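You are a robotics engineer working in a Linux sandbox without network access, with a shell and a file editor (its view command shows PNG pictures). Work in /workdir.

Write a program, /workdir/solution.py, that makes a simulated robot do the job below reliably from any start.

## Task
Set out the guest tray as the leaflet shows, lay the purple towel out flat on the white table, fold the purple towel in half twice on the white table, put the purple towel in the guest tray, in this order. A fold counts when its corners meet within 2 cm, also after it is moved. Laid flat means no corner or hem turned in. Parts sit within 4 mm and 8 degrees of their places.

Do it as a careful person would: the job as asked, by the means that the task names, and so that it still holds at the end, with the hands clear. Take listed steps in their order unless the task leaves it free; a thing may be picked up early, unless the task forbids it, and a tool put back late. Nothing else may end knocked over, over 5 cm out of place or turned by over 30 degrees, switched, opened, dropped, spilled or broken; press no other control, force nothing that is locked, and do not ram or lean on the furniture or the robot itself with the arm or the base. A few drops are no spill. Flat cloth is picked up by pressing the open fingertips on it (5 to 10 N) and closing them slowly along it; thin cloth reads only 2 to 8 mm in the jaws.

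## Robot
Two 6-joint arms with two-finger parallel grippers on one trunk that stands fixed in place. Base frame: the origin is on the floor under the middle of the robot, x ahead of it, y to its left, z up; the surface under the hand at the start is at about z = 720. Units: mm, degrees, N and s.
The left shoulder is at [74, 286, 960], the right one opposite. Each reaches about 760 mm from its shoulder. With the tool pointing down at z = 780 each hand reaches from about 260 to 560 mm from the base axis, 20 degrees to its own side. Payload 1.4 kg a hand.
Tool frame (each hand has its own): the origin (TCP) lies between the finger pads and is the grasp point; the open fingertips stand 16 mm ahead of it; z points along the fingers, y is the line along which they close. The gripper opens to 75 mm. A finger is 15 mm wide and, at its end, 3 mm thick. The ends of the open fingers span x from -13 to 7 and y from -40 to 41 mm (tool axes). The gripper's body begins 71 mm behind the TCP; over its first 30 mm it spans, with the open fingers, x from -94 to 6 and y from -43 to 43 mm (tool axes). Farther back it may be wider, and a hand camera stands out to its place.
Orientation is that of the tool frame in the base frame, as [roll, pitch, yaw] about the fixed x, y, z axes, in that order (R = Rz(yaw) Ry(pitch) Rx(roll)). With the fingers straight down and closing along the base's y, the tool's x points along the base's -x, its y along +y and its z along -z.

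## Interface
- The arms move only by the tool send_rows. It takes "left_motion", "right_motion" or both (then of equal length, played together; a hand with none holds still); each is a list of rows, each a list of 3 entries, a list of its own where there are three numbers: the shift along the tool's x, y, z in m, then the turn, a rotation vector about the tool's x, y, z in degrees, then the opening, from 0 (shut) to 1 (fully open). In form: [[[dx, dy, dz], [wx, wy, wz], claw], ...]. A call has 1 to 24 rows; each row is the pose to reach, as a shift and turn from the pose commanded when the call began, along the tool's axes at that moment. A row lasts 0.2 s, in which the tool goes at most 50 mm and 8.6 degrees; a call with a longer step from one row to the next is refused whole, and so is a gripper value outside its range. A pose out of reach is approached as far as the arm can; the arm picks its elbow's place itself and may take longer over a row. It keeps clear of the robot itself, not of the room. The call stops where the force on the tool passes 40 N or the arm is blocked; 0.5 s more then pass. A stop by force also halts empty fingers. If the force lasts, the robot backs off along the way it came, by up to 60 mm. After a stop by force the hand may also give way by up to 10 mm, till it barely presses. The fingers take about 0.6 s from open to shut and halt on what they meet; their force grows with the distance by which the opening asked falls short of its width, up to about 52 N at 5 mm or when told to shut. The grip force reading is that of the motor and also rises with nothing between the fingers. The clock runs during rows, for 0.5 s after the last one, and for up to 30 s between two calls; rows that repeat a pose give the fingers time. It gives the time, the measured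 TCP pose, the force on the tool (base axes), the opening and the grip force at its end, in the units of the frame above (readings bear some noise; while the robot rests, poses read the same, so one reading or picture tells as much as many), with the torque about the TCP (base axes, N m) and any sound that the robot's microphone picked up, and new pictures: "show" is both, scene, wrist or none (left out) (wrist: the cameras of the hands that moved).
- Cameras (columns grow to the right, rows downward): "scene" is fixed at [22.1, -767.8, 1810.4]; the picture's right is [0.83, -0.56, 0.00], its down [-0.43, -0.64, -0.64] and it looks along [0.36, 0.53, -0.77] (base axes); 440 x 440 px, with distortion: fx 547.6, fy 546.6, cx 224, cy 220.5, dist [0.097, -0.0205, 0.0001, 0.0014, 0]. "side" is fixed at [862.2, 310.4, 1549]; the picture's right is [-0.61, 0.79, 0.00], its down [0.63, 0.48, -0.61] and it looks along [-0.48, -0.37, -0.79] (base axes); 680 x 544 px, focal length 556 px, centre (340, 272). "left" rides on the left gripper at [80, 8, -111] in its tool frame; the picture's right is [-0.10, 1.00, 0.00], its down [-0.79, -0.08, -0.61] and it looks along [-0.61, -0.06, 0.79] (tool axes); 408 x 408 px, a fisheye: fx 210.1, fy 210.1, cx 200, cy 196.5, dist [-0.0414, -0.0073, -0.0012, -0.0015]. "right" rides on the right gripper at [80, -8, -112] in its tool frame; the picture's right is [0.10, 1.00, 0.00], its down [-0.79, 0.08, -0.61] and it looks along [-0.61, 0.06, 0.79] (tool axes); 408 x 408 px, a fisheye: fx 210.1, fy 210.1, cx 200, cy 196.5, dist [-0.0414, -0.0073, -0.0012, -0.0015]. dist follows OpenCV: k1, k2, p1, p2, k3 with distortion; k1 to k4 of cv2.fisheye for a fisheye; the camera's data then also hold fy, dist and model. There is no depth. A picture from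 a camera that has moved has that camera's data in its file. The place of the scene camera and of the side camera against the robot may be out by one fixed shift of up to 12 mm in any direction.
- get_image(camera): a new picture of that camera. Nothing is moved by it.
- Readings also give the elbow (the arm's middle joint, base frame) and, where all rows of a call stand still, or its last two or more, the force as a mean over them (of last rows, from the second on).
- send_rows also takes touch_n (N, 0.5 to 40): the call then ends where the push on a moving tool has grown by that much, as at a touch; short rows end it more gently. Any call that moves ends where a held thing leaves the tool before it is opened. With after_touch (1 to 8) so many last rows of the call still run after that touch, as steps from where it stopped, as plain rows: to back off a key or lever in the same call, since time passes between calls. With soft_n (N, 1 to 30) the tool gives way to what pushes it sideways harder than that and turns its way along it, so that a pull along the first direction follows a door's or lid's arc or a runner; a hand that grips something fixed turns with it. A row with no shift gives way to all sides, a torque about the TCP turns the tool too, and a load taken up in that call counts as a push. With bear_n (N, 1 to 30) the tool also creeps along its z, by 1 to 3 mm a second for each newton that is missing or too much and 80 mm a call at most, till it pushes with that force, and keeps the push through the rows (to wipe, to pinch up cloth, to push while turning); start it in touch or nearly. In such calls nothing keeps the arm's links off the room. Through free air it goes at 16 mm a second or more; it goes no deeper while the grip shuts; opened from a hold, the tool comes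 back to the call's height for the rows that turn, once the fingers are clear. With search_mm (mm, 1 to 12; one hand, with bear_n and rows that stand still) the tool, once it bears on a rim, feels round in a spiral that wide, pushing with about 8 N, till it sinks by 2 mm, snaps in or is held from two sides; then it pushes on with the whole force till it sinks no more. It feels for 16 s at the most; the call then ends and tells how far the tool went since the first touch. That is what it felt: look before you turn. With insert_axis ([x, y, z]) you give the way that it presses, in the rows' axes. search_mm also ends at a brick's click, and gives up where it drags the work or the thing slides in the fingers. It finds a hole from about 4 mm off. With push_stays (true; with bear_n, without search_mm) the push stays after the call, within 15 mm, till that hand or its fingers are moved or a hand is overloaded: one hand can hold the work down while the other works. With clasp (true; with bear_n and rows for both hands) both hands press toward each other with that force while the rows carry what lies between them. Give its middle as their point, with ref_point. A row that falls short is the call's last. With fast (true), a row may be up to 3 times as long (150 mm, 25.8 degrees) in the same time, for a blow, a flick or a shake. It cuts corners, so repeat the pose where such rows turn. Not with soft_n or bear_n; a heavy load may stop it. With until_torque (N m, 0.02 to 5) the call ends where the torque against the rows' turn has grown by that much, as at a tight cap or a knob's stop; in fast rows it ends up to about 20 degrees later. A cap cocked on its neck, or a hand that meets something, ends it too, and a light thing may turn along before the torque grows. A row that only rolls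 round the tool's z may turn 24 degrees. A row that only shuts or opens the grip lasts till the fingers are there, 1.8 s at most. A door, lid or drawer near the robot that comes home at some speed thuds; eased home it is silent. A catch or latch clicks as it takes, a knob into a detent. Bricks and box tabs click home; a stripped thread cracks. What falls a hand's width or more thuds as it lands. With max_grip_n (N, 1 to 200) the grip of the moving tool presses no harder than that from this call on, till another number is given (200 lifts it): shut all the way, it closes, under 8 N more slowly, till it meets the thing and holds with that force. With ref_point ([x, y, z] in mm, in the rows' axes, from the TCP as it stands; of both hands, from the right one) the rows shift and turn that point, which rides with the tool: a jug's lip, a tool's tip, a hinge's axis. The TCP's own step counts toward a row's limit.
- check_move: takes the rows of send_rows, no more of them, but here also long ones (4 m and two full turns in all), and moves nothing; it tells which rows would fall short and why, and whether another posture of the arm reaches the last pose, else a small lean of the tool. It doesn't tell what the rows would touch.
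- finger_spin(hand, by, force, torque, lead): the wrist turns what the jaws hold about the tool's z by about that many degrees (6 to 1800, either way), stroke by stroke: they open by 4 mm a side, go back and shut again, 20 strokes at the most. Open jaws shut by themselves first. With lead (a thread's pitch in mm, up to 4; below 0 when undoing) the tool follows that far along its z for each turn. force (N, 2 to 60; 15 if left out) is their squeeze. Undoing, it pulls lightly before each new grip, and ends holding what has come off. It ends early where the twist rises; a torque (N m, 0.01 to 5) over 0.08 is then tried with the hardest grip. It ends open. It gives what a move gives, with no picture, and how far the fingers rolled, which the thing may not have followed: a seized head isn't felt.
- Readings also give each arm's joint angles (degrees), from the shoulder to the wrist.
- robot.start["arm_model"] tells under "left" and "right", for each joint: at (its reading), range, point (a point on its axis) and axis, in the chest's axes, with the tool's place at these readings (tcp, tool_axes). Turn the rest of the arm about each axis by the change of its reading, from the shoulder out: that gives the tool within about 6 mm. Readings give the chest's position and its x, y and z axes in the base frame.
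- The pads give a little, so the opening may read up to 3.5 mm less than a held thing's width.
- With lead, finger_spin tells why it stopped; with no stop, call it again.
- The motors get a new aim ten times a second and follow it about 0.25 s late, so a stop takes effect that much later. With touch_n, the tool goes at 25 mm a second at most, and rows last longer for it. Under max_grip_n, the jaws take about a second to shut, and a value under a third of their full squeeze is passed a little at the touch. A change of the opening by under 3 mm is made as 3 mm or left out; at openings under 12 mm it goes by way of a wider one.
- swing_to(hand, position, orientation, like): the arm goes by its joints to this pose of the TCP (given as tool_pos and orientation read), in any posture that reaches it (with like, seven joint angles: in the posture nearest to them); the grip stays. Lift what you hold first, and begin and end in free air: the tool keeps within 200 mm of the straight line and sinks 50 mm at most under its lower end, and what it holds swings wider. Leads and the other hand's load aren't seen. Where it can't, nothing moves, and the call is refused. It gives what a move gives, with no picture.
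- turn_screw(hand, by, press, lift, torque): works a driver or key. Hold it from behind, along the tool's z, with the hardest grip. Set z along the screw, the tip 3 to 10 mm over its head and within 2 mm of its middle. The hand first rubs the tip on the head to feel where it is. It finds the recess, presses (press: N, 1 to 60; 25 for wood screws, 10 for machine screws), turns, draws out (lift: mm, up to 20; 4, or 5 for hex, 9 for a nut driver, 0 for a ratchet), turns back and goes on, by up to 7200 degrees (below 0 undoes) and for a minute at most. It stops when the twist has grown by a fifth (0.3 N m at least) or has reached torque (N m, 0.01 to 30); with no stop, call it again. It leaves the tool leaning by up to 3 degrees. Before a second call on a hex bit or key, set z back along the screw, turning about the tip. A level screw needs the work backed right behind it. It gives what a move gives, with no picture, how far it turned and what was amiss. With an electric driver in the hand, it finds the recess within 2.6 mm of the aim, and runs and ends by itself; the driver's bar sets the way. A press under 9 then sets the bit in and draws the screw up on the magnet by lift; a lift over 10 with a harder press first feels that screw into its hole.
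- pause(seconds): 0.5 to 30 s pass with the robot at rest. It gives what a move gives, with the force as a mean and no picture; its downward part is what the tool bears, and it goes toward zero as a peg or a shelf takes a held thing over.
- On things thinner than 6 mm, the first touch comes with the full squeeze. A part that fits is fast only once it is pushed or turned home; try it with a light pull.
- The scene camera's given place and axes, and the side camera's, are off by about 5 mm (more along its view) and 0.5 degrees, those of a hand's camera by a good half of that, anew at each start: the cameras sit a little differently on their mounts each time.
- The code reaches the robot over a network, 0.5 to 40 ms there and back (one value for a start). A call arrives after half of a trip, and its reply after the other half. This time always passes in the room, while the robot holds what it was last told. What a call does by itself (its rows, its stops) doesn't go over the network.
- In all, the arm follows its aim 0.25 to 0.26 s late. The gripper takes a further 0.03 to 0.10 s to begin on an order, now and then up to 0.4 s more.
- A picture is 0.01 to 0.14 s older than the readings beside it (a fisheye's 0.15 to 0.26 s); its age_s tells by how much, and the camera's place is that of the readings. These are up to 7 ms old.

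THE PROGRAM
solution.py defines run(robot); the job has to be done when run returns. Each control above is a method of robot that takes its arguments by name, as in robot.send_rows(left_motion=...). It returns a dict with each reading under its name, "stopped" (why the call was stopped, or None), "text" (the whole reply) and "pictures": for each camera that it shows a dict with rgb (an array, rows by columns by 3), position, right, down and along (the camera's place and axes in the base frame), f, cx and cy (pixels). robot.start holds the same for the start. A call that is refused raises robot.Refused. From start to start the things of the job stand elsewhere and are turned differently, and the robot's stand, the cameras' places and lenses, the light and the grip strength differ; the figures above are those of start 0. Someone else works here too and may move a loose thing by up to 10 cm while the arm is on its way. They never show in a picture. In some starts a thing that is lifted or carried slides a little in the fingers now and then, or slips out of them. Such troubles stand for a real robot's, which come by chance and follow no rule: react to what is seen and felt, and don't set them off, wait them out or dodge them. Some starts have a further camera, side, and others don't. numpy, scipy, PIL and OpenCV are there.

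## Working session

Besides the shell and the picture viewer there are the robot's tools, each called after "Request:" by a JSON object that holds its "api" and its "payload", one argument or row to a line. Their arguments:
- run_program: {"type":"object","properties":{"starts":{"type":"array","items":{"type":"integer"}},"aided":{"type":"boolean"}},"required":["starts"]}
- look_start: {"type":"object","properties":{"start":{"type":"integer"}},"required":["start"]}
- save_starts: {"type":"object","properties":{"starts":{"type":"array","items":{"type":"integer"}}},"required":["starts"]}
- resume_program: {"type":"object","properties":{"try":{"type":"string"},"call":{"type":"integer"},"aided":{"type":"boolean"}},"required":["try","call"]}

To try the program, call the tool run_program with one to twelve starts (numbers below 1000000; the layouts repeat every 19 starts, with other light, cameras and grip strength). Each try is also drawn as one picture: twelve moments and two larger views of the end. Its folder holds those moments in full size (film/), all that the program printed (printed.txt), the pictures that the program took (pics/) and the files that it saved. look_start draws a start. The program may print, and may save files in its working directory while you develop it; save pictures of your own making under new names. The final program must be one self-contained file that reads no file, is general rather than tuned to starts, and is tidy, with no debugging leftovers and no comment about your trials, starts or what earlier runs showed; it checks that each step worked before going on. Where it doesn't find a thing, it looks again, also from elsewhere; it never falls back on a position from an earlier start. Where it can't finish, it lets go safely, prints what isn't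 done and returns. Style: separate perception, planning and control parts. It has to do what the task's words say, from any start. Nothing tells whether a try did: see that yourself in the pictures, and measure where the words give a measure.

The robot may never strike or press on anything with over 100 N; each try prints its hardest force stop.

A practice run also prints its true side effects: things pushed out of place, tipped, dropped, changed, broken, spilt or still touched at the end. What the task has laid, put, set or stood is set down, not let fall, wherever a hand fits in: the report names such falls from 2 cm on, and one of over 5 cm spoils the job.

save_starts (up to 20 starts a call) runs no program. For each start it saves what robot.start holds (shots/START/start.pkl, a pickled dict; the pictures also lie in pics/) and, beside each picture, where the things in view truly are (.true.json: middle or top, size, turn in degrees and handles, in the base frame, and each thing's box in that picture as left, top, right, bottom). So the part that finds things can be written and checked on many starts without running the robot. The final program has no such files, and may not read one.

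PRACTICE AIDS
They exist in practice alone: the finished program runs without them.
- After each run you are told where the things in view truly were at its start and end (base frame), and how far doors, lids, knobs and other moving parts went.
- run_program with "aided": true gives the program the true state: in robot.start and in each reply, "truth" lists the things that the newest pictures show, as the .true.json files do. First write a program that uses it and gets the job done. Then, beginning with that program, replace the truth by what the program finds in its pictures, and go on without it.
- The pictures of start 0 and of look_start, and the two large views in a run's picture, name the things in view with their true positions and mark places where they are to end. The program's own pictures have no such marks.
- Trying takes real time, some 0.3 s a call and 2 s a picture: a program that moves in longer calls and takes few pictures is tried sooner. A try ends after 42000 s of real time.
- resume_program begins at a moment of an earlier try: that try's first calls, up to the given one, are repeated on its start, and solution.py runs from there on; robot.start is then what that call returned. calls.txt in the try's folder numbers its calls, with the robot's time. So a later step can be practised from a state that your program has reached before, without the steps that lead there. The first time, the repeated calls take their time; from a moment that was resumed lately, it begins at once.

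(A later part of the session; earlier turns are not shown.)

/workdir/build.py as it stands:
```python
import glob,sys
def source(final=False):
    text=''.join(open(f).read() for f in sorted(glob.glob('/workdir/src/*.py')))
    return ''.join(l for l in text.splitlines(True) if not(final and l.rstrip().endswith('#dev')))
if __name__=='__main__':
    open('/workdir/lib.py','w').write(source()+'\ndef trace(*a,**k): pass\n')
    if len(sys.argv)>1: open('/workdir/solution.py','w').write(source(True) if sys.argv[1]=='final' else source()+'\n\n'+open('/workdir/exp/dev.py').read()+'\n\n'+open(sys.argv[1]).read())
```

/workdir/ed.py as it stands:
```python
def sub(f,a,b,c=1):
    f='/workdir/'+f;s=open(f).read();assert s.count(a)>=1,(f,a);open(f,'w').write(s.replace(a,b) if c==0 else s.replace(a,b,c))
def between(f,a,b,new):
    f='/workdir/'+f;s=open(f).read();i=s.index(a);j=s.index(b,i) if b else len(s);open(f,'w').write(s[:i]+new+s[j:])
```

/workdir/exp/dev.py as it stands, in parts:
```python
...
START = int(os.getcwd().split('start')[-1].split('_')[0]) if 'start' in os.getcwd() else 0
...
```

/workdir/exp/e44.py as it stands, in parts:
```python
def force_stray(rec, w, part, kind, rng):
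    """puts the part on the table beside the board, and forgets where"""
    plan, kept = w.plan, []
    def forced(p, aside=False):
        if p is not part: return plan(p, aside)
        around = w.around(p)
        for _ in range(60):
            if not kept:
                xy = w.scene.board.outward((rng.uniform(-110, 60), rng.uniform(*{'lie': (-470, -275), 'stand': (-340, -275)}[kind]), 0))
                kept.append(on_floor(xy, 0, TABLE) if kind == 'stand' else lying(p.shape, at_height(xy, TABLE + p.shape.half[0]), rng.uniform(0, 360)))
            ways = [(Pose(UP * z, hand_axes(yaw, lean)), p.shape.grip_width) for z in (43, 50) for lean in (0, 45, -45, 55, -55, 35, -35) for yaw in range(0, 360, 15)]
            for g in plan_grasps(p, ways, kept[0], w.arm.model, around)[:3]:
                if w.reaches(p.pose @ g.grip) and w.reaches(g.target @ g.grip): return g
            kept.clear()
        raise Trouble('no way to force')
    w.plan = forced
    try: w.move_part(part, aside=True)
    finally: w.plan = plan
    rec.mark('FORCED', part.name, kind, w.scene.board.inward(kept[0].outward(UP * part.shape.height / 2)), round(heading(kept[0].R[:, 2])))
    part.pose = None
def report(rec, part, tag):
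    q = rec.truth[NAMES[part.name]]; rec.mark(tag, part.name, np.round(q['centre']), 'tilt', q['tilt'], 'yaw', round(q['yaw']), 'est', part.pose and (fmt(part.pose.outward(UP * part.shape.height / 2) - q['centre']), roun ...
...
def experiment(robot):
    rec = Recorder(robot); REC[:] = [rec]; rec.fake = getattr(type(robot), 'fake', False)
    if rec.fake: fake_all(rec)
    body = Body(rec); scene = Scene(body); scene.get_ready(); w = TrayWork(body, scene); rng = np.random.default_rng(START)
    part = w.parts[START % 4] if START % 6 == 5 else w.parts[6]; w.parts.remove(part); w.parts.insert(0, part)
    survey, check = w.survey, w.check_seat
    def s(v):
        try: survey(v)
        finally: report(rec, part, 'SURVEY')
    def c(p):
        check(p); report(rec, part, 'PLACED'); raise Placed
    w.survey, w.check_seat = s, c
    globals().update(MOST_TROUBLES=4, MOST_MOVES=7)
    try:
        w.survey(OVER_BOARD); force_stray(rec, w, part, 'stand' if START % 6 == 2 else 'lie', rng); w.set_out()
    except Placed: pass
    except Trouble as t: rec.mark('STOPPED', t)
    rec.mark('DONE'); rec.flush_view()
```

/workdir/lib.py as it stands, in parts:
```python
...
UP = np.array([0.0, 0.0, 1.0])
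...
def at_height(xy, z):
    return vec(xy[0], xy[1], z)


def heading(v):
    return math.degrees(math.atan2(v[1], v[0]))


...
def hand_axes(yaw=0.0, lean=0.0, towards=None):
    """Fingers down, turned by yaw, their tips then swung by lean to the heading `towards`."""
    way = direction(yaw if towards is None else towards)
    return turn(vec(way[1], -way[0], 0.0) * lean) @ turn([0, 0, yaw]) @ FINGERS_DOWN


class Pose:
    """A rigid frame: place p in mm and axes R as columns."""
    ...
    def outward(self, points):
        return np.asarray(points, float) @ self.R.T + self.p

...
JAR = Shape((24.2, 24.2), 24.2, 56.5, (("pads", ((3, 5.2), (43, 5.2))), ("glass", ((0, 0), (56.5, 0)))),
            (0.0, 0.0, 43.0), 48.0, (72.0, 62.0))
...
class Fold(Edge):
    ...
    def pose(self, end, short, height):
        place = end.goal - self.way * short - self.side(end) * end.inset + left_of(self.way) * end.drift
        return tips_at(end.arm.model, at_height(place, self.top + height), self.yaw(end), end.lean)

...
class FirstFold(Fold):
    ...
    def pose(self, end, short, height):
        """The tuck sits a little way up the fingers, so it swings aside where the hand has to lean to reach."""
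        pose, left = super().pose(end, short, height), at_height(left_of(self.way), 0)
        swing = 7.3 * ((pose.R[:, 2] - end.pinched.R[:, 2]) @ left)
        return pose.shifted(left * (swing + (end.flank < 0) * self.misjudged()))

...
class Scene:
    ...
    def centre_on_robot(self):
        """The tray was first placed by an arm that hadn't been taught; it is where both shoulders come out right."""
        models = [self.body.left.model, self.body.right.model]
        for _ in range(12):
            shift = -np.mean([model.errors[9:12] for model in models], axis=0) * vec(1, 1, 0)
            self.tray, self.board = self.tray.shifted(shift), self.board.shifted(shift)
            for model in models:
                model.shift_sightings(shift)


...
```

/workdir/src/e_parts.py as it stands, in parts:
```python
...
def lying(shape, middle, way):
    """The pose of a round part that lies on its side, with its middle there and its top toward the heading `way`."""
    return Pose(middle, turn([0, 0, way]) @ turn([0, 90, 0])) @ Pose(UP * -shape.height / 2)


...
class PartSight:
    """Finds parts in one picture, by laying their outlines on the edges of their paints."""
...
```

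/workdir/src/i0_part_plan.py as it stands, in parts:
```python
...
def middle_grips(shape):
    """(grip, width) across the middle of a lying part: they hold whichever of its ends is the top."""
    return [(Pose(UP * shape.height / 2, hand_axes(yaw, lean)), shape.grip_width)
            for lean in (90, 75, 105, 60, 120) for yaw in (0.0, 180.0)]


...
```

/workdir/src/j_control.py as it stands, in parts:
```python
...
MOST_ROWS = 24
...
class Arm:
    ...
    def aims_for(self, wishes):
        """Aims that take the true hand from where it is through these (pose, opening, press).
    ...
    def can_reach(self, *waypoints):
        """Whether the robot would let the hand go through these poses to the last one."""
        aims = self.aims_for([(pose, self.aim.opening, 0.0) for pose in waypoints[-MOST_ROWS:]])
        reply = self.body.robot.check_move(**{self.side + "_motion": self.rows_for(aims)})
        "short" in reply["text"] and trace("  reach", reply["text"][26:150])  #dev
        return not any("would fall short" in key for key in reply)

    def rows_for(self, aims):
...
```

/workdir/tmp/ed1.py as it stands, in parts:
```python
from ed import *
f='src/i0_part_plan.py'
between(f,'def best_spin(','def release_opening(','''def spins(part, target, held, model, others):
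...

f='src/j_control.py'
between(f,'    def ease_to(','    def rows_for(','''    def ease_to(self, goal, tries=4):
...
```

```bash
cd /workdir; python - <<'E'
from ed import *
f='exp/e44.py'
sub(f,"'stand': (-340, -275)}[kind]","'stand': (-340, -275), 'far': (-470, -400)}[kind]")
sub(f,"if kind == 'stand' else lying","if kind != 'lie' else lying")
sub(f,"'stand' if START % 6 == 2 else 'lie'","{2: 'stand', 5: 'far'}.get(START % 6, 'lie')")
sub(f,"for _ in range(60)","for _ in range(12)")
sub(f,"    part.pose = None\n","""    if rec.fake:
        where = [part.pose if kind != 'stand' else lying(JAR, part.pose.p + UP * 24, 0)]; loc = locate; rel = w.release
        def r(): rel(); where[0] = part.pose
        w.release = r; globals()['locate'] = lambda p, *a: where[0] if p is part else loc(p, *a); PartSight.stray_jar = lambda s, way=0: where[0]
    part.pose = None
""")
E
python build.py exp/e44.py; timeout 500 python dry.py 0 3 5 2 1 4 7 9| grep -E "=====|CRASH|TROUBLE|STOPPED|FORCED|plan|PLACED" | cut -c1-150
```

```text
===== 0
#30 t=52 w=9 FORCED jar lie [  -6.9 -327.7  744.2] -164
#34 t=60 w=9 plan doubtful jar 0
#34 t=60 w=9 TROUBLE the fingers have no room at the jar
#40 t=70 w=10 plan doubtful jar 0
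#40 t=70 w=10 TROUBLE the fingers have no room at the jar
#46 t=80 w=10 plan doubtful jar 0
#46 t=80 w=10 TROUBLE the fingers have no room at the jar
#52 t=90 w=11 plan doubtful jar 0
#52 t=90 w=11 TROUBLE the fingers have no room at the jar
#55 t=92 w=11 STOPPED these aren't in their places: jar, shampoo bottle, conditioner bottle, body wash bottle, lotion bottle, soap dish, soap, lid
===== 3
#30 t=53 w=7 FORCED jar lie [ -11.  -451.6  744.2] 156
#34 t=62 w=7 plan doubtful jar 0
#34 t=62 w=7 TROUBLE the fingers have no room at the jar
#40 t=72 w=7 plan doubtful jar 0
#40 t=72 w=7 TROUBLE the fingers have no room at the jar
#46 t=82 w=8 plan doubtful jar 0
#46 t=82 w=8 TROUBLE the fingers have no room at the jar
#52 t=92 w=9 plan doubtful jar 0
#52 t=92 w=9 TROUBLE the fingers have no room at the jar
#55 t=94 w=9 STOPPED these aren't in their places: jar, shampoo bottle, conditioner bottle, body wash bottle, lotion bottle, soap dish, soap, lid
===== 5
#33 t=58 w=18 FORCED conditioner bottle far [  26.9 -413.4  762.5] 0
#39 t=70 w=29 plan conditioner bottle hand 60 0 60.0 to [387,-274,734] 0 0
#63 t=99 w=34 PLACED conditioner bottle [ 480. -415.  770.] tilt 0 yaw -84 est ('[-94,142,3]', 0, -12)
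===== 2
#27 t=49 w=14 FORCED jar stand [ -65.5 -320.6  748.2] 0
#31 t=57 w=14 plan doubtful jar 0
#31 t=57 w=14 TROUBLE the fingers have no room at the jar
#37 t=67 w=15 plan doubtful jar 0
#37 t=67 w=15 TROUBLE the fingers have no room at the jar
#43 t=77 w=16 plan doubtful jar 0
#43 t=77 w=16 TROUBLE the fingers have no room at the jar
#49 t=87 w=17 plan doubtful jar 0
#49 t=87 w=17 TROUBLE the fingers have no room at the jar
#52 t=89 w=17 STOPPED these aren't in their places: jar, shampoo bottle, conditioner bottle, body wash bottle, lotion bottle, soap dish, soap, lid
===== 1
#13 t=31 w=5 STOPPED the right hand can't reach [ 372. -525.  934.]
===== 4
#32 t=54 w=6 FORCED jar lie [ -96.3 -351.6  744.2] 136
#36 t=62 w=7 plan doubtful jar 0
#36 t=62 w=7 TROUBLE the fingers have no room at the jar
#42 t=72 w=7 plan doubtful jar 0
#42 t=72 w=7 TROUBLE the fingers have no room at the jar
#48 t=82 w=8 plan doubtful jar 0
#48 t=82 w=8 TROUBLE the fingers have no room at the jar
#54 t=92 w=8 plan doubtful jar 0
#54 t=92 w=8 TROUBLE the fingers have no room at the jar
#57 t=94 w=8 STOPPED these aren't in their places: jar, shampoo bottle, conditioner bottle, body wash bottle, lotion bottle, soap dish, soap, lid
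===== 7
#29 t=54 w=7 FORCED jar lie [  -3.7 -295.   744.2] -81
#33 t=64 w=8 plan doubtful jar 0
#34 t=64 w=16 plan shampoo bottle hand -8 8 60.0 to [390,8,734] 0 0
#35 t=64 w=24 plan shampoo bottle hand -8 8 60.0 to [390,8,734] 0 0
#50 t=82 w=27 plan doubtful jar 0
#50 t=82 w=27 TROUBLE the fingers have no room at the jar
#56 t=92 w=27 plan doubtful jar 0
#56 t=92 w=27 TROUBLE the fingers have no room at the jar
#62 t=102 w=28 plan doubtful jar 0
#62 t=102 w=28 TROUBLE the fingers have no room at the jar
#68 t=112 w=28 plan doubtful jar 0
#68 t=112 w=28 TROUBLE the fingers have no room at the jar
#71 t=114 w=28 STOPPED these aren't in their places: jar, shampoo bottle, conditioner bottle, body wash bottle, lotion bottle, soap dish, soap, lid
===== 9
#13 t=32 w=7 STOPPED the right hand can't reach [ 456. -456.  934.]
```

```bash
cd /workdir; python - <<'E'
from ed import *
sub('src/i0_part_plan.py','''    return [(Pose(UP * shape.height / 2, hand_axes(yaw, lean)), shape.grip_width)
            for lean in (90, 75, 105, 60, 120) for yaw in (0.0, 180.0)]
''','''    return [(Pose(UP * shape.height / 2, hand_axes(yaw, sense * lean)), shape.grip_width)
            for lean in (90, 75, 105, 60, 120) for yaw, sense in ((0.0, 1), (180.0, -1))]
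''')
sub('src/j_control.py','''        aims = self.aims_for([(pose, self.aim.opening, 0.0) for pose in waypoints[-MOST_ROWS:]])
        reply''','''        try:
            aims = self.aims_for([(pose, self.aim.opening, 0.0) for pose in waypoints[-MOST_ROWS:]])
        except Trouble:
            return False
        reply''')
sub('exp/e44.py',"where = [part.pose if kind != 'stand' else lying(JAR, part.pose.p + UP * 24, 0)]","where = [part.pose if kind == 'far' else lying(JAR, at_height(part.pose.outward(UP * 28), 744.2), heading(part.pose.R[:, 2]))]")
E
python build.py exp/e44.py; timeout 500 python dry.py 0 3 2 1 4 7 9 10| grep -E "=====|CRASH|TROUBLE|STOPPED|FORCED|plan|PLACED" | cut -c1-130 | awk '{k=$4$5$6$7$8$9; if(k!=p||$1=="=====")print; p=k}'
```

```text
===== 0
#30 t=52 w=9 FORCED jar lie [  -6.9 -327.7  744.2] -164
#36 t=60 w=10 plan jar hand 16 0 72.0 to [392,-24,758] 90 0
#59 t=90 w=17 plan jar hand 40 45 72.0 to [469,-226,734] 0 0
#83 t=119 w=19 PLACED jar [ 387. -403.  756.] tilt 0 yaw -90 est ('[83,178,2]', 0, -82)
===== 3
#30 t=53 w=8 FORCED jar lie [ -11.  -451.6  744.2] 156
#36 t=62 w=10 plan jar hand -24 30 72.0 to [417,-183,758] 90 0
#56 t=91 w=18 plan jar hand 18 30 72.0 to [419,-376,734] 0 0
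#79 t=119 w=21 PLACED jar [ 308. -548.  756.] tilt 0 yaw 90 est ('[110,172,2]', 0, -63)
===== 2
#27 t=49 w=13 FORCED jar stand [ -65.5 -320.6  748.2] 0
#33 t=57 w=14 plan jar hand -157 0 72.0 to [414,-77,758] 90 0
#57 t=89 w=20 plan jar hand 32 30 72.0 to [419,-276,734] 0 0
#80 t=116 w=23 PLACED jar [ 354. -460.  756.] tilt 0 yaw -68 est ('[64,184,2]', 0, -49)
===== 1
#33 t=53 w=15 FORCED jar lie [  30.7 -390.2  744.2] -162
#39 t=60 w=16 plan jar hand 18 0 72.0 to [412,-25,758] 90 0
#63 t=93 w=25 plan jar hand 38 30 62.0 to [419,-226,734] 0 0
#86 t=120 w=28 PLACED jar [ 337. -403.  756.] tilt 0 yaw -90 est ('[81,177,2]', 0, -51)
===== 4
#32 t=54 w=6 FORCED jar lie [ -96.3 -351.6  744.2] 136
#38 t=62 w=7 plan jar hand -45 0 72.0 to [414,-77,758] 90 0
#61 t=91 w=13 plan jar hand 32 30 72.0 to [419,-276,734] 0 0
#84 t=118 w=15 PLACED jar [ 337. -453.  756.] tilt 0 yaw -90 est ('[81,177,2]', 0, -49)
===== 7
#29 t=54 w=7 FORCED jar lie [  -3.7 -295.   744.2] -81
#35 t=64 w=9 plan jar hand -81 0 72.0 to [379,34,758] 90 0
#58 t=93 w=16 plan jar hand -67 30 62.0 to [419,-176,734] 0 0
#80 t=117 w=19 PLACED jar [ 337. -353.  756.] tilt 0 yaw -90 est ('[81,177,2]', 0, -19)
===== 9
#24 t=32 w=41 STOPPED no way to force
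===== 10
#34 t=51 w=17 FORCED jar lie [   7.1 -305.9  744.2] 153
#40 t=58 w=18 plan jar hand -27 0 72.0 to [415,-130,758] 90 0
#59 t=84 w=25 plan jar hand 26 30 72.0 to [419,-326,734] 0 0
#82 t=111 w=28 PLACED jar [ 337. -503.  756.] tilt 0 yaw -90 est ('[81,177,2]', 0, -67)
```

Request:
{"api": "run_program", "payload": {
  "starts": [380,381,382,383,384,385,387,388,390,392],
  "aided": true
}}

```text
start 380: the program ran to its end; ended at 325 s after 108 calls; force stops 0; side effects: none; picture: runs/056_start380/film.png
truly, at the start (base frame, mm): small shampoo bottle middle [465.0, -385.0, 770.0], turned -83.0 degrees; small conditioner bottle middle [530.0, -315.0, 770.0], turned -84.0 degrees; small body wash bottle middle [530.0, -385.0, 770.0], turned -97.0 degrees; small lotion bottle middle [465.0, -315.0, 770.0], turned -97.0 degrees; china soap dish middle [375.0, -323.0, 736.0], turned -88.0 degrees; guest soap middle [290.0, -395.0, 739.0], turned -92.0 degrees; cotton pad jar middle [387.0, -403.0, 756.0], turned -90.0 degrees; wooden jar lid middle [278.0, -320.0, 737.0], turned -88.0 degrees; purple towel middle [584.0, 277.0, 733.0], its own corners [[713.0, 147.0, 727.0], [669.0, 414.0, 723.0], [427.0, 391.0, 725.0], [495.0, 143.0, 723.0]], 53% lying open; white table top [615.0, -260.0, 720.0], turned -90.0 degrees; guest tray top [405.0, -55.0, 734.0], turned -90.0 degrees; bamboo guest tray middle [405.0, -112.0, 741.0], turned -90.0 degrees; green work board middle [395.0, -190.0, 724.0], turned -90.0 degrees
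truly, at the end (base frame, mm): small shampoo bottle middle [465.0, -385.0, 770.0], turned -83.0 degrees; small conditioner bottle middle [530.0, -315.0, 770.0], turned -84.0 degrees; small body wash bottle middle [530.0, -385.0, 770.0], turned -97.0 degrees; small lotion bottle middle [465.0, -315.0, 770.0], turned -97.0 degrees; china soap dish middle [375.0, -323.0, 736.0], turned -88.0 degrees; guest soap middle [290.0, -395.0, 739.0], turned -92.0 degrees; cotton pad jar middle [322.0, -525.0, 748.0], turned -124.0 degrees; wooden jar lid middle [278.0, -320.0, 737.0], turned -88.0 degrees; purple towel middle [584.0, 277.0, 733.0], its own corners [[713.0, 147.0, 727.0], [669.0, 414.0, 723.0], [427.0, 391.0, 725.0], [495.0, 143.0, 723.0]], 53% lying open; white table top [615.0, -260.0, 720.0], turned -90.0 degrees; guest tray top [405.0, -55.0, 734.0], turned -90.0 degrees; green work board middle [395.0, -190.0, 724.0], turned -90.0 degrees; bamboo guest tray middle [405.0, -112.0, 741.0], turned -90.0 degrees; guest tray leaflet middle [755.0, -262.0, 853.0], turned -97.0 degrees
Trying again: the jar isn't in the fingers.
Trying again: the jar isn't in the fingers.
Trying again: the jar isn't in the fingers.
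Trying again: the jar isn't in the fingers.

start 381: the program ran to its end; ended at 456 s after 135 calls; force stops 0; side effects: none; picture: runs/056_start381/film.png
truly, at the start (base frame, mm): small shampoo bottle middle [420.0, -409.0, 770.0], turned 45.0 degrees; small conditioner bottle middle [495.0, -301.0, 770.0], turned 177.0 degrees; small body wash bottle middle [480.0, -385.0, 770.0], turned -97.0 degrees; small lotion bottle middle [396.0, -299.0, 770.0], turned -4.0 degrees; china soap dish middle [325.0, -323.0, 736.0], turned -88.0 degrees; guest soap middle [240.0, -395.0, 739.0], turned -92.0 degrees; cotton pad jar middle [337.0, -403.0, 756.0], turned -90.0 degrees; wooden jar lid middle [228.0, -320.0, 737.0], turned -88.0 degrees; purple towel middle [547.0, 276.0, 733.0], its own corners [[581.0, 96.0, 727.0], [695.0, 342.0, 723.0], [482.0, 459.0, 725.0], [399.0, 215.0, 723.0]], 54% lying open; white table top [565.0, -260.0, 720.0], turned -90.0 degrees; guest tray top [355.0, -55.0, 734.0], turned -90.0 degrees; bamboo guest tray middle [355.0, -112.0, 741.0], turned -90.0 degrees; green work board middle [345.0, -190.0, 724.0], turned -90.0 degrees; guest tray leaflet middle [648.0, -135.0, 853.0], turned -89.0 degrees
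truly, at the end (base frame, mm): small shampoo bottle middle [420.0, -409.0, 770.0], turned 45.0 degrees; small conditioner bottle middle [495.0, -301.0, 770.0], turned 177.0 degrees; small body wash bottle middle [480.0, -385.0, 770.0], turned -97.0 degrees; small lotion bottle middle [396.0, -299.0, 770.0], turned -4.0 degrees; china soap dish middle [325.0, -323.0, 736.0], turned -88.0 degrees; guest soap middle [240.0, -395.0, 739.0], turned -92.0 degrees; cotton pad jar middle [343.0, -496.0, 744.0], turned 22.0 degrees; wooden jar lid middle [228.0, -320.0, 737.0], turned -88.0 degrees; purple towel middle [547.0, 276.0, 733.0], its own corners [[581.0, 96.0, 727.0], [695.0, 342.0, 723.0], [482.0, 459.0, 725.0], [399.0, 215.0, 723.0]], 54% lying open; white table top [565.0, -260.0, 720.0], turned -90.0 degrees; guest tray top [355.0, -55.0, 734.0], turned -90.0 degrees
Trying again: the jar isn't in the fingers.
Trying again: the jar isn't in the fingers.
Trying again: the jar isn't in the fingers.
Trying again: these aren't found: soap dish.

start 382: the program ran to its end; ended at 344 s after 118 calls; force stops 0; side effects: none; picture: runs/056_start382/film.png
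truly, at the start (base frame, mm): small shampoo bottle middle [415.0, -435.0, 770.0], turned -83.0 degrees; small conditioner bottle middle [488.0, -356.0, 770.0], turned -94.0 degrees; small body wash bottle middle [480.0, -435.0, 770.0], turned -97.0 degrees; small lotion bottle middle [415.0, -365.0, 770.0], turned -97.0 degrees; china soap dish middle [325.0, -373.0, 736.0], turned -88.0 degrees; guest soap middle [240.0, -445.0, 739.0], turned -92.0 degrees; cotton pad jar middle [354.0, -460.0, 756.0], turned -68.0 degrees; wooden jar lid middle [228.0, -370.0, 737.0], turned -88.0 degrees; purple towel middle [569.0, 234.0, 733.0], its own corners [[618.0, 57.0, 727.0], [711.0, 312.0, 723.0], [489.0, 411.0, 725.0], [426.0, 160.0, 723.0]], 54% lying open; white table top [565.0, -310.0, 720.0], turned -90.0 degrees; guest tray top [355.0, -105.0, 734.0], turned -90.0 degrees; bamboo guest tray middle [355.0, -162.0, 741.0], turned -90.0 degrees; green work board middle [345.0, -240.0, 724.0], turned -90.0 degrees
truly, at the end (base frame, mm): small shampoo bottle middle [415.0, -435.0, 770.0], turned -83.0 degrees; small conditioner bottle middle [488.0, -356.0, 770.0], turned -94.0 degrees; small body wash bottle middle [480.0, -435.0, 770.0], turned -97.0 degrees; small lotion bottle middle [415.0, -365.0, 770.0], turned -97.0 degrees; china soap dish middle [325.0, -373.0, 736.0], turned -88.0 degrees; guest soap middle [240.0, -445.0, 739.0], turned -92.0 degrees; cotton pad jar middle [267.0, -529.0, 744.0], turned -44.0 degrees; wooden jar lid middle [228.0, -370.0, 737.0], turned -88.0 degrees; purple towel middle [569.0, 234.0, 733.0], its own corners [[618.0, 57.0, 727.0], [711.0, 312.0, 723.0], [489.0, 411.0, 725.0], [426.0, 160.0, 723.0]], 54%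 lying open; white table top [565.0, -310.0, 720.0], turned -90.0 degrees; guest tray top [355.0, -105.0, 734.0], turned -90.0 degrees; green work board middle [345.0, -240.0, 724.0], turned -90.0 degrees; bamboo guest tray middle [355.0, -162.0, 741.0], turned -90.0 degrees; guest tray leaflet middle [666.0, -341.0, 853.0], turned -91.0 degrees
Trying again: the jar isn't in the fingers.
Trying again: the jar isn't in the fingers.
Trying again: the jar isn't in the fingers.
Trying again: the jar isn't where it was.

start 383: the program ran to its end; ended at 156 s after 71 calls; force stops 0; side effects: none; picture: runs/056_start383/film.png
truly, at the start (base frame, mm): small shampoo bottle middle [415.0, -535.0, 770.0], turned -83.0 degrees; small conditioner bottle middle [472.0, -473.0, 770.0], turned -117.0 degrees; small body wash bottle middle [494.0, -548.0, 770.0], turned 58.0 degrees; small lotion bottle middle [415.0, -465.0, 770.0], turned -97.0 degrees; china soap dish middle [325.0, -473.0, 736.0], turned -88.0 degrees; guest soap middle [240.0, -545.0, 739.0], turned -92.0 degrees; cotton pad jar middle [308.0, -548.0, 756.0], turned 90.0 degrees; wooden jar lid middle [228.0, -470.0, 737.0], turned -88.0 degrees; purple towel middle [564.0, 101.0, 733.0], its own corners [[630.0, -70.0, 727.0], [698.0, 193.0, 723.0], [467.0, 269.0, 725.0], [429.0, 14.0, 723.0]], 54% lying open; white table top [565.0, -410.0, 720.0], turned -90.0 degrees; guest tray top [355.0, -205.0, 734.0], turned -90.0 degrees; bamboo guest tray middle [355.0, -262.0, 741.0], turned -90.0 degrees; green work board middle [345.0, -340.0, 724.0], turned -90.0 degrees
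truly, at the end (base frame, mm): small shampoo bottle middle [415.0, -535.0, 770.0], turned -83.0 degrees; small conditioner bottle middle [472.0, -473.0, 770.0], turned -117.0 degrees; small body wash bottle middle [494.0, -548.0, 770.0], turned 57.0 degrees; small lotion bottle middle [259.0, -322.0, 776.0], turned -44.0 degrees; china soap dish middle [325.0, -473.0, 736.0], turned -88.0 degrees; guest soap middle [240.0, -545.0, 739.0], turned -92.0 degrees; cotton pad jar middle [308.0, -548.0, 756.0], turned 90.0 degrees; wooden jar lid middle [228.0, -470.0, 737.0], turned -88.0 degrees; purple towel middle [564.0, 101.0, 733.0], its own corners [[630.0, -70.0, 727.0], [698.0, 193.0, 723.0], [467.0, 269.0, 725.0], [429.0, 14.0, 723.0]], 54% lying open; white table top [565.0, -410.0, 720.0], turned -90.0 degrees; guest tray top [355.0, -205.0, 734.0], turned -90.0 degrees; green work board middle [345.0, -340.0, 724.0], turned -90.0 degrees; bamboo guest tray middle [355.0, -262.0, 741.0], turned -90.0 degrees; guest tray leaflet middle [680.0, -424.0, 853.0], turned -94.0 degrees

start 384: the program ran to its end; ended at 496 s after 133 calls; force stops 0; side effects: none; picture: runs/056_start384/film.png
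truly, at the start (base frame, mm): small shampoo bottle middle [416.0, -413.0, 770.0], turned -79.0 degrees; small conditioner bottle middle [493.0, -369.0, 770.0], turned -118.0 degrees; small body wash bottle middle [480.0, -435.0, 770.0], turned -97.0 degrees; small lotion bottle middle [415.0, -365.0, 770.0], turned -97.0 degrees; china soap dish middle [325.0, -373.0, 736.0], turned -88.0 degrees; guest soap middle [240.0, -445.0, 739.0], turned -92.0 degrees; cotton pad jar middle [337.0, -453.0, 756.0], turned -90.0 degrees; wooden jar lid middle [228.0, -370.0, 737.0], turned -88.0 degrees; purple towel middle [539.0, 226.0, 733.0], its own corners [[567.0, 45.0, 727.0], [689.0, 288.0, 723.0], [479.0, 411.0, 725.0], [389.0, 170.0, 723.0]], 54% lying open; white table top [565.0, -310.0, 720.0], turned -90.0 degrees; guest tray top [355.0, -105.0, 734.0], turned -90.0 degrees; bamboo guest tray middle [355.0, -162.0, 741.0], turned -90.0 degrees; green work board middle [345.0, -240.0, 724.0], turned -90.0 degrees
truly, at the end (base frame, mm): small shampoo bottle middle [416.0, -413.0, 770.0], turned -79.0 degrees; small conditioner bottle middle [493.0, -369.0, 770.0], turned -118.0 degrees; small body wash bottle middle [480.0, -435.0, 770.0], turned -97.0 degrees; small lotion bottle middle [415.0, -365.0, 770.0], turned -97.0 degrees; china soap dish middle [325.0, -373.0, 736.0], turned -88.0 degrees; guest soap middle [239.0, -443.0, 739.0], turned -91.0 degrees; cotton pad jar middle [314.0, -522.0, 744.0], turned 140.0 degrees; wooden jar lid middle [228.0, -370.0, 737.0], turned -88.0 degrees; purple towel middle [539.0, 226.0, 733.0], its own corners [[567.0, 45.0, 727.0], [689.0, 288.0, 723.0], [479.0, 411.0, 725.0], [389.0, 170.0, 723.0]], 54%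 lying open; white table top [565.0, -310.0, 720.0], turned -90.0 degrees; guest tray top [355.0, -105.0, 734.0], turned -90.0 degrees; green work board middle [345.0, -240.0, 724.0], turned -90.0 degrees; bamboo guest tray middle [355.0, -162.0, 741.0], turned -90.0 degrees; guest tray leaflet middle [692.0, -210.0, 853.0], turned -85.0 degrees
Trying again: the jar isn't in the fingers.
Trying again: these aren't found: soap dish.
Trying again: these aren't found: soap dish.
Trying again: the jar isn't in the fingers.

start 385: the program ran to its end; ended at 398 s after 148 calls; force stops 0; side effects: none; picture: runs/056_start385/film.png
truly, at the start (base frame, mm): small shampoo bottle middle [412.0, -472.0, 770.0], turned -106.0 degrees; small conditioner bottle middle [480.0, -415.0, 770.0], turned -84.0 degrees; small body wash bottle middle [480.0, -485.0, 770.0], turned -97.0 degrees; small lotion bottle middle [415.0, -415.0, 770.0], turned -97.0 degrees; china soap dish middle [325.0, -423.0, 736.0], turned -88.0 degrees; guest soap middle [240.0, -495.0, 739.0], turned -92.0 degrees; cotton pad jar middle [337.0, -503.0, 756.0], turned -90.0 degrees; wooden jar lid middle [228.0, -420.0, 737.0], turned -88.0 degrees; purple towel middle [529.0, 171.0, 733.0], its own corners [[549.0, -11.0, 727.0], [681.0, 226.0, 723.0], [477.0, 359.0, 725.0], [376.0, 121.0, 723.0]], 54% lying open; white table top [565.0, -360.0, 720.0], turned -90.0 degrees; guest tray top [355.0, -155.0, 734.0], turned -90.0 degrees; bamboo guest tray middle [355.0, -212.0, 741.0], turned -90.0 degrees; green work board middle [345.0, -290.0, 724.0], turned -90.0 degrees
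truly, at the end (base frame, mm): small shampoo bottle middle [412.0, -472.0, 770.0], turned -106.0 degrees; small conditioner bottle middle [480.0, -415.0, 770.0], turned -84.0 degrees; small body wash bottle middle [480.0, -485.0, 770.0], turned -97.0 degrees; small lotion bottle middle [415.0, -415.0, 770.0], turned -97.0 degrees; china soap dish middle [325.0, -423.0, 736.0], turned -88.0 degrees; guest soap middle [240.0, -495.0, 739.0], turned -92.0 degrees; cotton pad jar middle [292.0, -638.0, 744.0], turned -55.0 degrees; wooden jar lid middle [228.0, -420.0, 737.0], turned -88.0 degrees; purple towel middle [529.0, 171.0, 733.0], its own corners [[549.0, -11.0, 727.0], [681.0, 226.0, 723.0], [477.0, 359.0, 725.0], [376.0, 121.0, 723.0]], 54% lying open; white table top [565.0, -360.0, 720.0], turned -90.0 degrees; guest tray top [355.0, -155.0, 734.0], turned -90.0 degrees; green work board middle [345.0, -290.0, 724.0], turned -90.0 degrees; bamboo guest tray middle [355.0, -212.0, 741.0], turned -90.0 degrees; guest tray leaflet middle [673.0, -268.0, 853.0], turned -99.0 degrees
Trying again: the jar isn't in the fingers.
Trying again: the jar isn't in the fingers.
Trying again: the jar isn't in the fingers.
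Trying again: the jar isn't in the fingers.

start 387: the program ran to its end; ended at 345 s after 126 calls; force stops 0; side effects: none; picture: runs/056_start387/film.png
truly, at the start (base frame, mm): small shampoo bottle middle [402.0, -365.0, 770.0], turned -173.0 degrees; small conditioner bottle middle [480.0, -265.0, 770.0], turned -84.0 degrees; small body wash bottle middle [480.0, -335.0, 770.0], turned -97.0 degrees; small lotion bottle middle [415.0, -265.0, 770.0], turned -97.0 degrees; china soap dish middle [325.0, -273.0, 736.0], turned -88.0 degrees; guest soap middle [240.0, -345.0, 739.0], turned -92.0 degrees; cotton pad jar middle [337.0, -353.0, 756.0], turned -90.0 degrees; wooden jar lid middle [228.0, -270.0, 737.0], turned -88.0 degrees; purple towel middle [464.0, 329.0, 733.0], its own corners [[498.0, 149.0, 727.0], [612.0, 396.0, 723.0], [398.0, 512.0, 725.0], [316.0, 268.0, 723.0]], 54% lying open; white table top [565.0, -210.0, 720.0], turned -90.0 degrees; guest tray top [355.0, -5.0, 734.0], turned -90.0 degrees; bamboo guest tray middle [355.0, -62.0, 741.0], turned -90.0 degrees; green work board middle [345.0, -140.0, 724.0], turned -90.0 degrees
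truly, at the end (base frame, mm): small shampoo bottle middle [402.0, -365.0, 770.0], turned -173.0 degrees; small conditioner bottle middle [480.0, -265.0, 770.0], turned -84.0 degrees; small body wash bottle middle [480.0, -335.0, 770.0], turned -97.0 degrees; small lotion bottle middle [415.0, -265.0, 770.0], turned -97.0 degrees; china soap dish middle [326.0, -273.0, 736.0], turned -89.0 degrees; guest soap middle [240.0, -345.0, 739.0], turned -92.0 degrees; cotton pad jar middle [302.0, -537.0, 744.0], turned 72.0 degrees; wooden jar lid middle [228.0, -270.0, 737.0], turned -88.0 degrees; purple towel middle [464.0, 329.0, 733.0], its own corners [[498.0, 149.0, 727.0], [612.0, 396.0, 723.0], [398.0, 512.0, 725.0], [316.0, 268.0, 723.0]], 54% lying open; white table top [565.0, -210.0, 720.0], turned -90.0 degrees; guest tray top [355.0, -5.0, 734.0], turned -90.0 degrees; green work board middle [345.0, -140.0, 724.0], turned -90.0 degrees; bamboo guest tray middle [355.0, -62.0, 741.0], turned -90.0 degrees; guest tray leaflet middle [671.0, -221.0, 853.0], turned -104.0 degrees
Trying again: the jar isn't in the fingers.
Trying again: the jar isn't in the fingers.
Trying again: the jar isn't in the fingers.
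Trying again: the jar isn't in the fingers.

start 388: the program ran to its end; ended at 110 s after 50 calls; force stops 0; side effects: none; picture: runs/056_start388/film.png
truly, at the start (base frame, mm): small shampoo bottle middle [415.0, -435.0, 770.0], turned -83.0 degrees; small conditioner bottle middle [480.0, -365.0, 770.0], turned -84.0 degrees; small body wash bottle middle [480.0, -435.0, 770.0], turned -97.0 degrees; small lotion bottle middle [415.0, -365.0, 770.0], turned -97.0 degrees; china soap dish middle [325.0, -373.0, 736.0], turned -88.0 degrees; guest soap middle [266.0, -464.0, 739.0], turned 86.0 degrees; cotton pad jar middle [337.0, -453.0, 756.0], turned -90.0 degrees; wooden jar lid middle [228.0, -370.0, 737.0], turned -88.0 degrees; purple towel middle [510.0, 218.0, 733.0], its own corners [[566.0, 43.0, 727.0], [649.0, 301.0, 723.0], [423.0, 392.0, 725.0], [370.0, 139.0, 723.0]], 54% lying open; white table top [565.0, -310.0, 720.0], turned -90.0 degrees; guest tray top [355.0, -105.0, 734.0], turned -90.0 degrees; green work board middle [345.0, -240.0, 724.0], turned -90.0 degrees; bamboo guest tray middle [355.0, -162.0, 741.0], turned -90.0 degrees; guest tray leaflet middle [675.0, -307.0, 853.0], turned -103.0 degrees
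truly, at the end (base frame, mm): small shampoo bottle middle [415.0, -435.0, 770.0], turned -83.0 degrees; small conditioner bottle middle [480.0, -365.0, 770.0], turned -84.0 degrees; small body wash bottle middle [480.0, -435.0, 770.0], turned -97.0 degrees; small lotion bottle middle [415.0, -365.0, 770.0], turned -97.0 degrees; china soap dish middle [325.0, -373.0, 736.0], turned -88.0 degrees; guest soap middle [266.0, -464.0, 739.0], turned 86.0 degrees; cotton pad jar middle [337.0, -453.0, 756.0], turned -90.0 degrees; wooden jar lid middle [228.0, -370.0, 737.0], turned -88.0 degrees; purple towel middle [510.0, 218.0, 733.0], its own corners [[566.0, 43.0, 727.0], [649.0, 301.0, 723.0], [423.0, 392.0, 725.0], [370.0, 139.0, 723.0]], 54% lying open; white table top [565.0, -310.0, 720.0], turned -90.0 degrees; guest tray top [355.0, -105.0, 734.0], turned -90.0 degrees; green work board middle [345.0, -240.0, 724.0], turned -90.0 degrees; bamboo guest tray middle [355.0, -162.0, 741.0], turned -90.0 degrees; guest tray leaflet middle [675.0, -307.0, 853.0], turned -103.0 degrees

start 390: the program ran to its end; ended at 555 s after 162 calls; force stops 0; side effects: none; picture: runs/056_start390/film.png
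truly, at the start (base frame, mm): small shampoo bottle middle [421.0, -505.0, 770.0], turned -33.0 degrees; small conditioner bottle middle [480.0, -415.0, 770.0], turned -84.0 degrees; small body wash bottle middle [480.0, -485.0, 770.0], turned -97.0 degrees; small lotion bottle middle [415.0, -415.0, 770.0], turned -97.0 degrees; china soap dish middle [325.0, -423.0, 736.0], turned -88.0 degrees; guest soap middle [240.0, -495.0, 739.0], turned -92.0 degrees; cotton pad jar middle [337.0, -503.0, 756.0], turned -90.0 degrees; wooden jar lid middle [228.0, -420.0, 737.0], turned -88.0 degrees; purple towel middle [490.0, 188.0, 733.0], its own corners [[517.0, 7.0, 727.0], [640.0, 249.0, 723.0], [431.0, 374.0, 725.0], [340.0, 132.0, 723.0]], 54% lying open; white table top [565.0, -360.0, 720.0], turned -90.0 degrees; guest tray top [355.0, -155.0, 734.0], turned -90.0 degrees; bamboo guest tray middle [355.0, -212.0, 741.0], turned -90.0 degrees; green work board middle [345.0, -290.0, 724.0], turned -90.0 degrees
truly, at the end (base frame, mm): small shampoo bottle middle [421.0, -505.0, 770.0], turned -33.0 degrees; small conditioner bottle middle [480.0, -415.0, 770.0], turned -84.0 degrees; small body wash bottle middle [480.0, -485.0, 770.0], turned -97.0 degrees; small lotion bottle middle [415.0, -415.0, 770.0], turned -97.0 degrees; china soap dish middle [325.0, -423.0, 736.0], turned -88.0 degrees; guest soap middle [240.0, -495.0, 739.0], turned -92.0 degrees; cotton pad jar middle [386.0, -644.0, 744.0], turned 122.0 degrees; wooden jar lid middle [228.0, -420.0, 737.0], turned -88.0 degrees; purple towel middle [490.0, 188.0, 733.0], its own corners [[517.0, 7.0, 727.0], [640.0, 249.0, 723.0], [431.0, 374.0, 725.0], [340.0, 132.0, 723.0]], 54% lying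 open; white table top [565.0, -360.0, 720.0], turned -90.0 degrees; guest tray top [355.0, -155.0, 734.0], turned -90.0 degrees
Trying again: the jar isn't in the fingers.
Trying again: these aren't found: soap dish.
Trying again: these aren't found: soap dish.
Trying again: these aren't found: soap dish.

start 392: the program ran to its end; ended at 259 s after 100 calls; force stops 0; side effects: none; picture: runs/056_start392/film.png
truly, at the start (base frame, mm): small shampoo bottle middle [407.0, -429.0, 770.0], turned -24.0 degrees; small conditioner bottle middle [475.0, -351.0, 770.0], turned 54.0 degrees; small body wash bottle middle [480.0, -435.0, 770.0], turned -97.0 degrees; small lotion bottle middle [415.0, -365.0, 770.0], turned -97.0 degrees; china soap dish middle [325.0, -373.0, 736.0], turned -88.0 degrees; guest soap middle [240.0, -445.0, 739.0], turned -92.0 degrees; cotton pad jar middle [337.0, -453.0, 756.0], turned -90.0 degrees; wooden jar lid middle [228.0, -370.0, 737.0], turned -88.0 degrees; purple towel middle [529.0, 217.0, 733.0], its own corners [[585.0, 42.0, 727.0], [668.0, 300.0, 723.0], [442.0, 391.0, 725.0], [389.0, 138.0, 723.0]], 54% lying open; white table top [565.0, -310.0, 720.0], turned -90.0 degrees; guest tray top [355.0, -105.0, 734.0], turned -90.0 degrees; bamboo guest tray middle [355.0, -162.0, 741.0], turned -90.0 degrees; green work board middle [345.0, -240.0, 724.0], turned -90.0 degrees
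truly, at the end (base frame, mm): small shampoo bottle middle [407.0, -429.0, 770.0], turned -24.0 degrees; small conditioner bottle middle [475.0, -351.0, 770.0], turned 54.0 degrees; small body wash bottle middle [480.0, -435.0, 770.0], turned -97.0 degrees; small lotion bottle middle [415.0, -365.0, 770.0], turned -97.0 degrees; china soap dish middle [325.0, -373.0, 736.0], turned -88.0 degrees; guest soap middle [240.0, -445.0, 739.0], turned -92.0 degrees; cotton pad jar middle [280.0, -549.0, 748.0], turned -149.0 degrees; wooden jar lid middle [228.0, -370.0, 737.0], turned -88.0 degrees; purple towel middle [529.0, 217.0, 733.0], its own corners [[585.0, 42.0, 727.0], [668.0, 300.0, 723.0], [442.0, 391.0, 725.0], [389.0, 138.0, 723.0]], 54% lying open; white table top [565.0, -310.0, 720.0], turned -90.0 degrees; guest tray top [355.0, -105.0, 734.0], turned -90.0 degrees; green work board middle [345.0, -240.0, 724.0], turned -90.0 degrees; bamboo guest tray middle [355.0, -162.0, 741.0], turned -90.0 degrees; guest tray leaflet middle [651.0, -344.0, 853.0], turned -91.0 degrees
Trying again: the jar isn't in the fingers.
Trying again: the jar isn't in the fingers.
Trying again: the jar isn't in the fingers.
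Trying again: the jar isn't in the fingers.
```

```bash
cd /workdir; for s in 380 382 385 390; do echo == $s; grep -vE "locate|ease|lost|load|down|open|reach" runs/056_start$s/out.txt | sed -n '/FORCED/,$p' | head -19 | cut -c1-170; done
```

```text
== 380
#37 t=76 w=247 FORCED jar stand [ -73.  -338.3  748.2] 0
#53 t=161 w=564 SURVEY jar [ 331. -529.  748.] tilt 0 yaw -124 est ('[38,236,60]', 99, -5)
#55 t=161 w=609 plan jar hand -5 9 72.0 to [370,-19,758] 90 0
#57 t=179 w=621   watch jar [0,0,0] | err [38,236,60] seat [-147,-299,-14] tilt 0
#59 t=181 w=627   watch jar [0,0,0] | err [38,236,60] seat [-147,-299,-14] tilt 0
#62 t=189 w=643 TROUBLE the jar isn't in the fingers
#68 t=199 w=673 SURVEY jar [ 331. -529.  748.] tilt 0 yaw -124 est ('[50,212,78]', 103, 3)
#70 t=199 w=733 plan jar hand 5 5 72.0 to [370,-19,758] 90 0
#72 t=226 w=746   watch jar [0,0,0] | err [50,212,78] seat [-147,-299,-14] tilt 0
#74 t=228 w=752   watch jar [0,0,0] | err [50,212,78] seat [-147,-299,-14] tilt 0
#76 t=235 w=766 TROUBLE the jar isn't in the fingers
#82 t=244 w=799 SURVEY jar [ 331. -529.  748.] tilt 0 yaw -124 est ('[50,212,79]', 101, 3)
#84 t=244 w=886 plan jar hand 4 6 72.0 to [370,-19,758] 90 1
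#86 t=274 w=902   watch jar [0,0,0] | err [50,212,79] seat [-147,-299,-14] tilt 0
#88 t=276 w=908   watch jar [0,0,0] | err [50,212,79] seat [-147,-299,-14] tilt 0
#91 t=284 w=924 TROUBLE the jar isn't in the fingers
#97 t=293 w=958 SURVEY jar [ 331. -529.  748.] tilt 0 yaw -124 est ('[50,212,79]', 102, 2)
#99 t=293 w=1016 plan jar hand 0 10 72.0 to [370,-19,758] 90 2
#101 t=313 w=1034   watch jar [0,0,0] | err [50,212,79] seat [-147,-299,-14] tilt 0
== 382
#41 t=76 w=245 FORCED jar lie [ -87.  -292.   744.2] 45
#50 t=112 w=405 SURVEY jar [ 256. -531.  744.] tilt 89 yaw -44 est ('[39,158,15]', 111, 90)
#52 t=112 w=458 plan jar hand -88 21 72.0 to [403,-78,758] 90 0
#54 t=139 w=468   watch jar [0,0,0] | err [39,158,15] seat [-152,-253,-24] tilt 89
#56 t=141 w=474   watch jar [0,0,0] | err [39,158,15] seat [-152,-253,-24] tilt 89
#60 t=150 w=504 TROUBLE the jar isn't in the fingers
#68 t=175 w=608 SURVEY jar [ 256. -531.  744.] tilt 89 yaw -44 est ('[37,156,15]', 111, 91)
#70 t=175 w=651 plan jar hand -87 21 72.0 to [403,-78,758] 90 1
#72 t=198 w=663   watch jar [0,0,0] | err [37,156,15] seat [-152,-253,-24] tilt 89
#74 t=200 w=669   watch jar [0,0,0] | err [37,156,15] seat [-152,-253,-24] tilt 89
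#77 t=209 w=692 TROUBLE the jar isn't in the fingers
#85 t=230 w=768 SURVEY jar [ 256. -531.  744.] tilt 89 yaw -44 est ('[37,156,15]', 111, 91)
#87 t=230 w=815 plan jar hand -87 21 72.0 to [403,-78,758] 90 2
#89 t=251 w=828   watch jar [0,0,0] | err [37,156,15] seat [-152,-253,-24] tilt 89
#91 t=253 w=835   watch jar [0,0,0] | err [37,156,15] seat [-152,-253,-24] tilt 89
#96 t=264 w=859 TROUBLE the jar isn't in the fingers
#112 t=326 w=1091 SURVEY jar [ 256. -531.  744.] tilt 89 yaw -44 est ('[36,161,12]', 0, 49)
#113 t=326 w=1129 plan jar hand -11 0 72.0 to [408,-278,734] 0 0
#115 t=341 w=1144 TROUBLE the jar isn't where it was
== 385
#42 t=94 w=300 FORCED jar lie [ -55.1 -347.6  744.2] 36
#56 t=167 w=590 SURVEY jar [ 294. -637.  744.] tilt 89 yaw -55 est ('[15,246,60]', 89, 2)
#58 t=167 w=642 plan jar hand 2 3 72.0 to [389,-113,758] 90 0
#60 t=190 w=651   watch jar [0,0,0] | err [15,246,60] seat [-127,-312,-24] tilt 89
#62 t=192 w=656   watch jar [0,0,0] | err [15,246,60] seat [-127,-312,-24] tilt 89
#65 t=201 w=674 TROUBLE the jar isn't in the fingers
#71 t=211 w=710 SURVEY jar [ 294. -637.  744.] tilt 89 yaw -55 est ('[31,225,85]', 102, 3)
#73 t=211 w=773 plan jar hand 2 6 72.0 to [389,-113,758] 90 0
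#75 t=237 w=789   watch jar [0,0,0] | err [31,225,85] seat [-127,-312,-24] tilt 89
#77 t=239 w=795   watch jar [0,0,0] | err [31,225,85] seat [-127,-312,-24] tilt 89
#81 t=250 w=817 TROUBLE the jar isn't in the fingers
#87 t=258 w=846 SURVEY jar [ 294. -637.  744.] tilt 89 yaw -55 est ('[35,227,85]', 101, -175)
   #88 t=258.5  ["right hand would fall short:row 8 (row 8: the arm would meet the robot's body; short by 8.0 mm and"]
   #89 t=258.5  ["right hand would fall short:row 8 (row 8: the arm would meet the robot's body; short by 10.0 mm an"]
   #90 t=258.5  ["right hand would fall short:row 8 (row 8: the arm would meet the robot's body; short by 26.0 mm an"]
   #91 t=258.5  ["right hand would fall short:row 8 (row 8: the arm would meet the robot's body; short by 8.0 mm and"]
   #92 t=258.5  ["right hand would fall short:row 8 (row 8: the arm would meet the robot's body; short by 10.0 mm an"]
   #93 t=258.5  ["right hand would fall short:row 8 (row 8: the arm would meet the robot's body; short by 26.0 mm an"]
   #94 t=258.5  ["right hand would fall short:row 8 (row 8: the arm would meet the robot's body; short by 8.0 mm and"]
== 390
#51 t=109 w=353 FORCED jar lie [  42.5 -354.2  744.2] -148
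#66 t=172 w=569 SURVEY jar [ 393. -648.  744.] tilt 89 yaw 122 est ('[-56,235,15]', 88, -179)
   #67 t=171.9  ["right hand would fall short:row 7 (row 7: the arm would meet the robot's body; short by 48.0 mm an"]
   #68 t=171.9  ["right hand would fall short:row 7 (row 7: the arm would meet the robot's body; short by 39.0 mm an"]
   #69 t=171.9  ["right hand would fall short:row 6, 7 (row 6: the arm would meet the robot's body; short by 16.0 mm"]
   #70 t=171.9  ["right hand would fall short:row 7 (row 7: the arm would meet the robot's body; short by 48.0 mm an"]
   #71 t=171.9  ["right hand would fall short:row 6, 7 (row 6: the arm would meet the robot's body; short by 16.0 mm"]
   #72 t=171.9  ["right hand would fall short:row 6, 7 (row 6: the arm would meet the robot's body; short by 16.0 mm"]
   #73 t=171.9  ["right hand would fall short:row 7 (row 7: the arm would meet the robot's body; short by 39.0 mm an"]
   #74 t=171.9  ["right hand would fall short:row 7 (row 7: the arm would meet the robot's body; short by 48.0 mm an"]
   #75 t=171.9  ["right hand would fall short:row 7 (row 7: the arm would meet the robot's body; short by 42.0 mm an"]
   #76 t=171.9  ["right hand would fall short:row 6, 7 (row 6: the arm would meet the robot's body; short by 16.0 mm"]
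   #77 t=171.9  ["right hand would fall short:row 7 (row 7: the arm would meet the robot's body; short by 48.0 mm an"]
#79 t=172 w=617 plan jar hand 1 2 62.0 to [422,-135,758] 90 11
#81 t=194 w=628   watch jar [33,-39,-76] | err [-53,231,7] seat [-33,-318,-21] tilt 89
   #82 t=194.0  ["right hand would fall short:row 5 (row 5: the arm would meet the robot's body; short by 53.0 mm an"]
   #83 t=194.0  ["right hand would fall short:row 5 (row 5: the arm would meet the robot's body; short by 53.0 mm an"]
#85 t=194 w=643 plan jar hand 1 2 72.0 to [422,-135,758] 90 2
#87 t=200 w=648   watch jar [0,0,0] | err [-53,231,7] seat [-33,-318,-21] tilt 89
```

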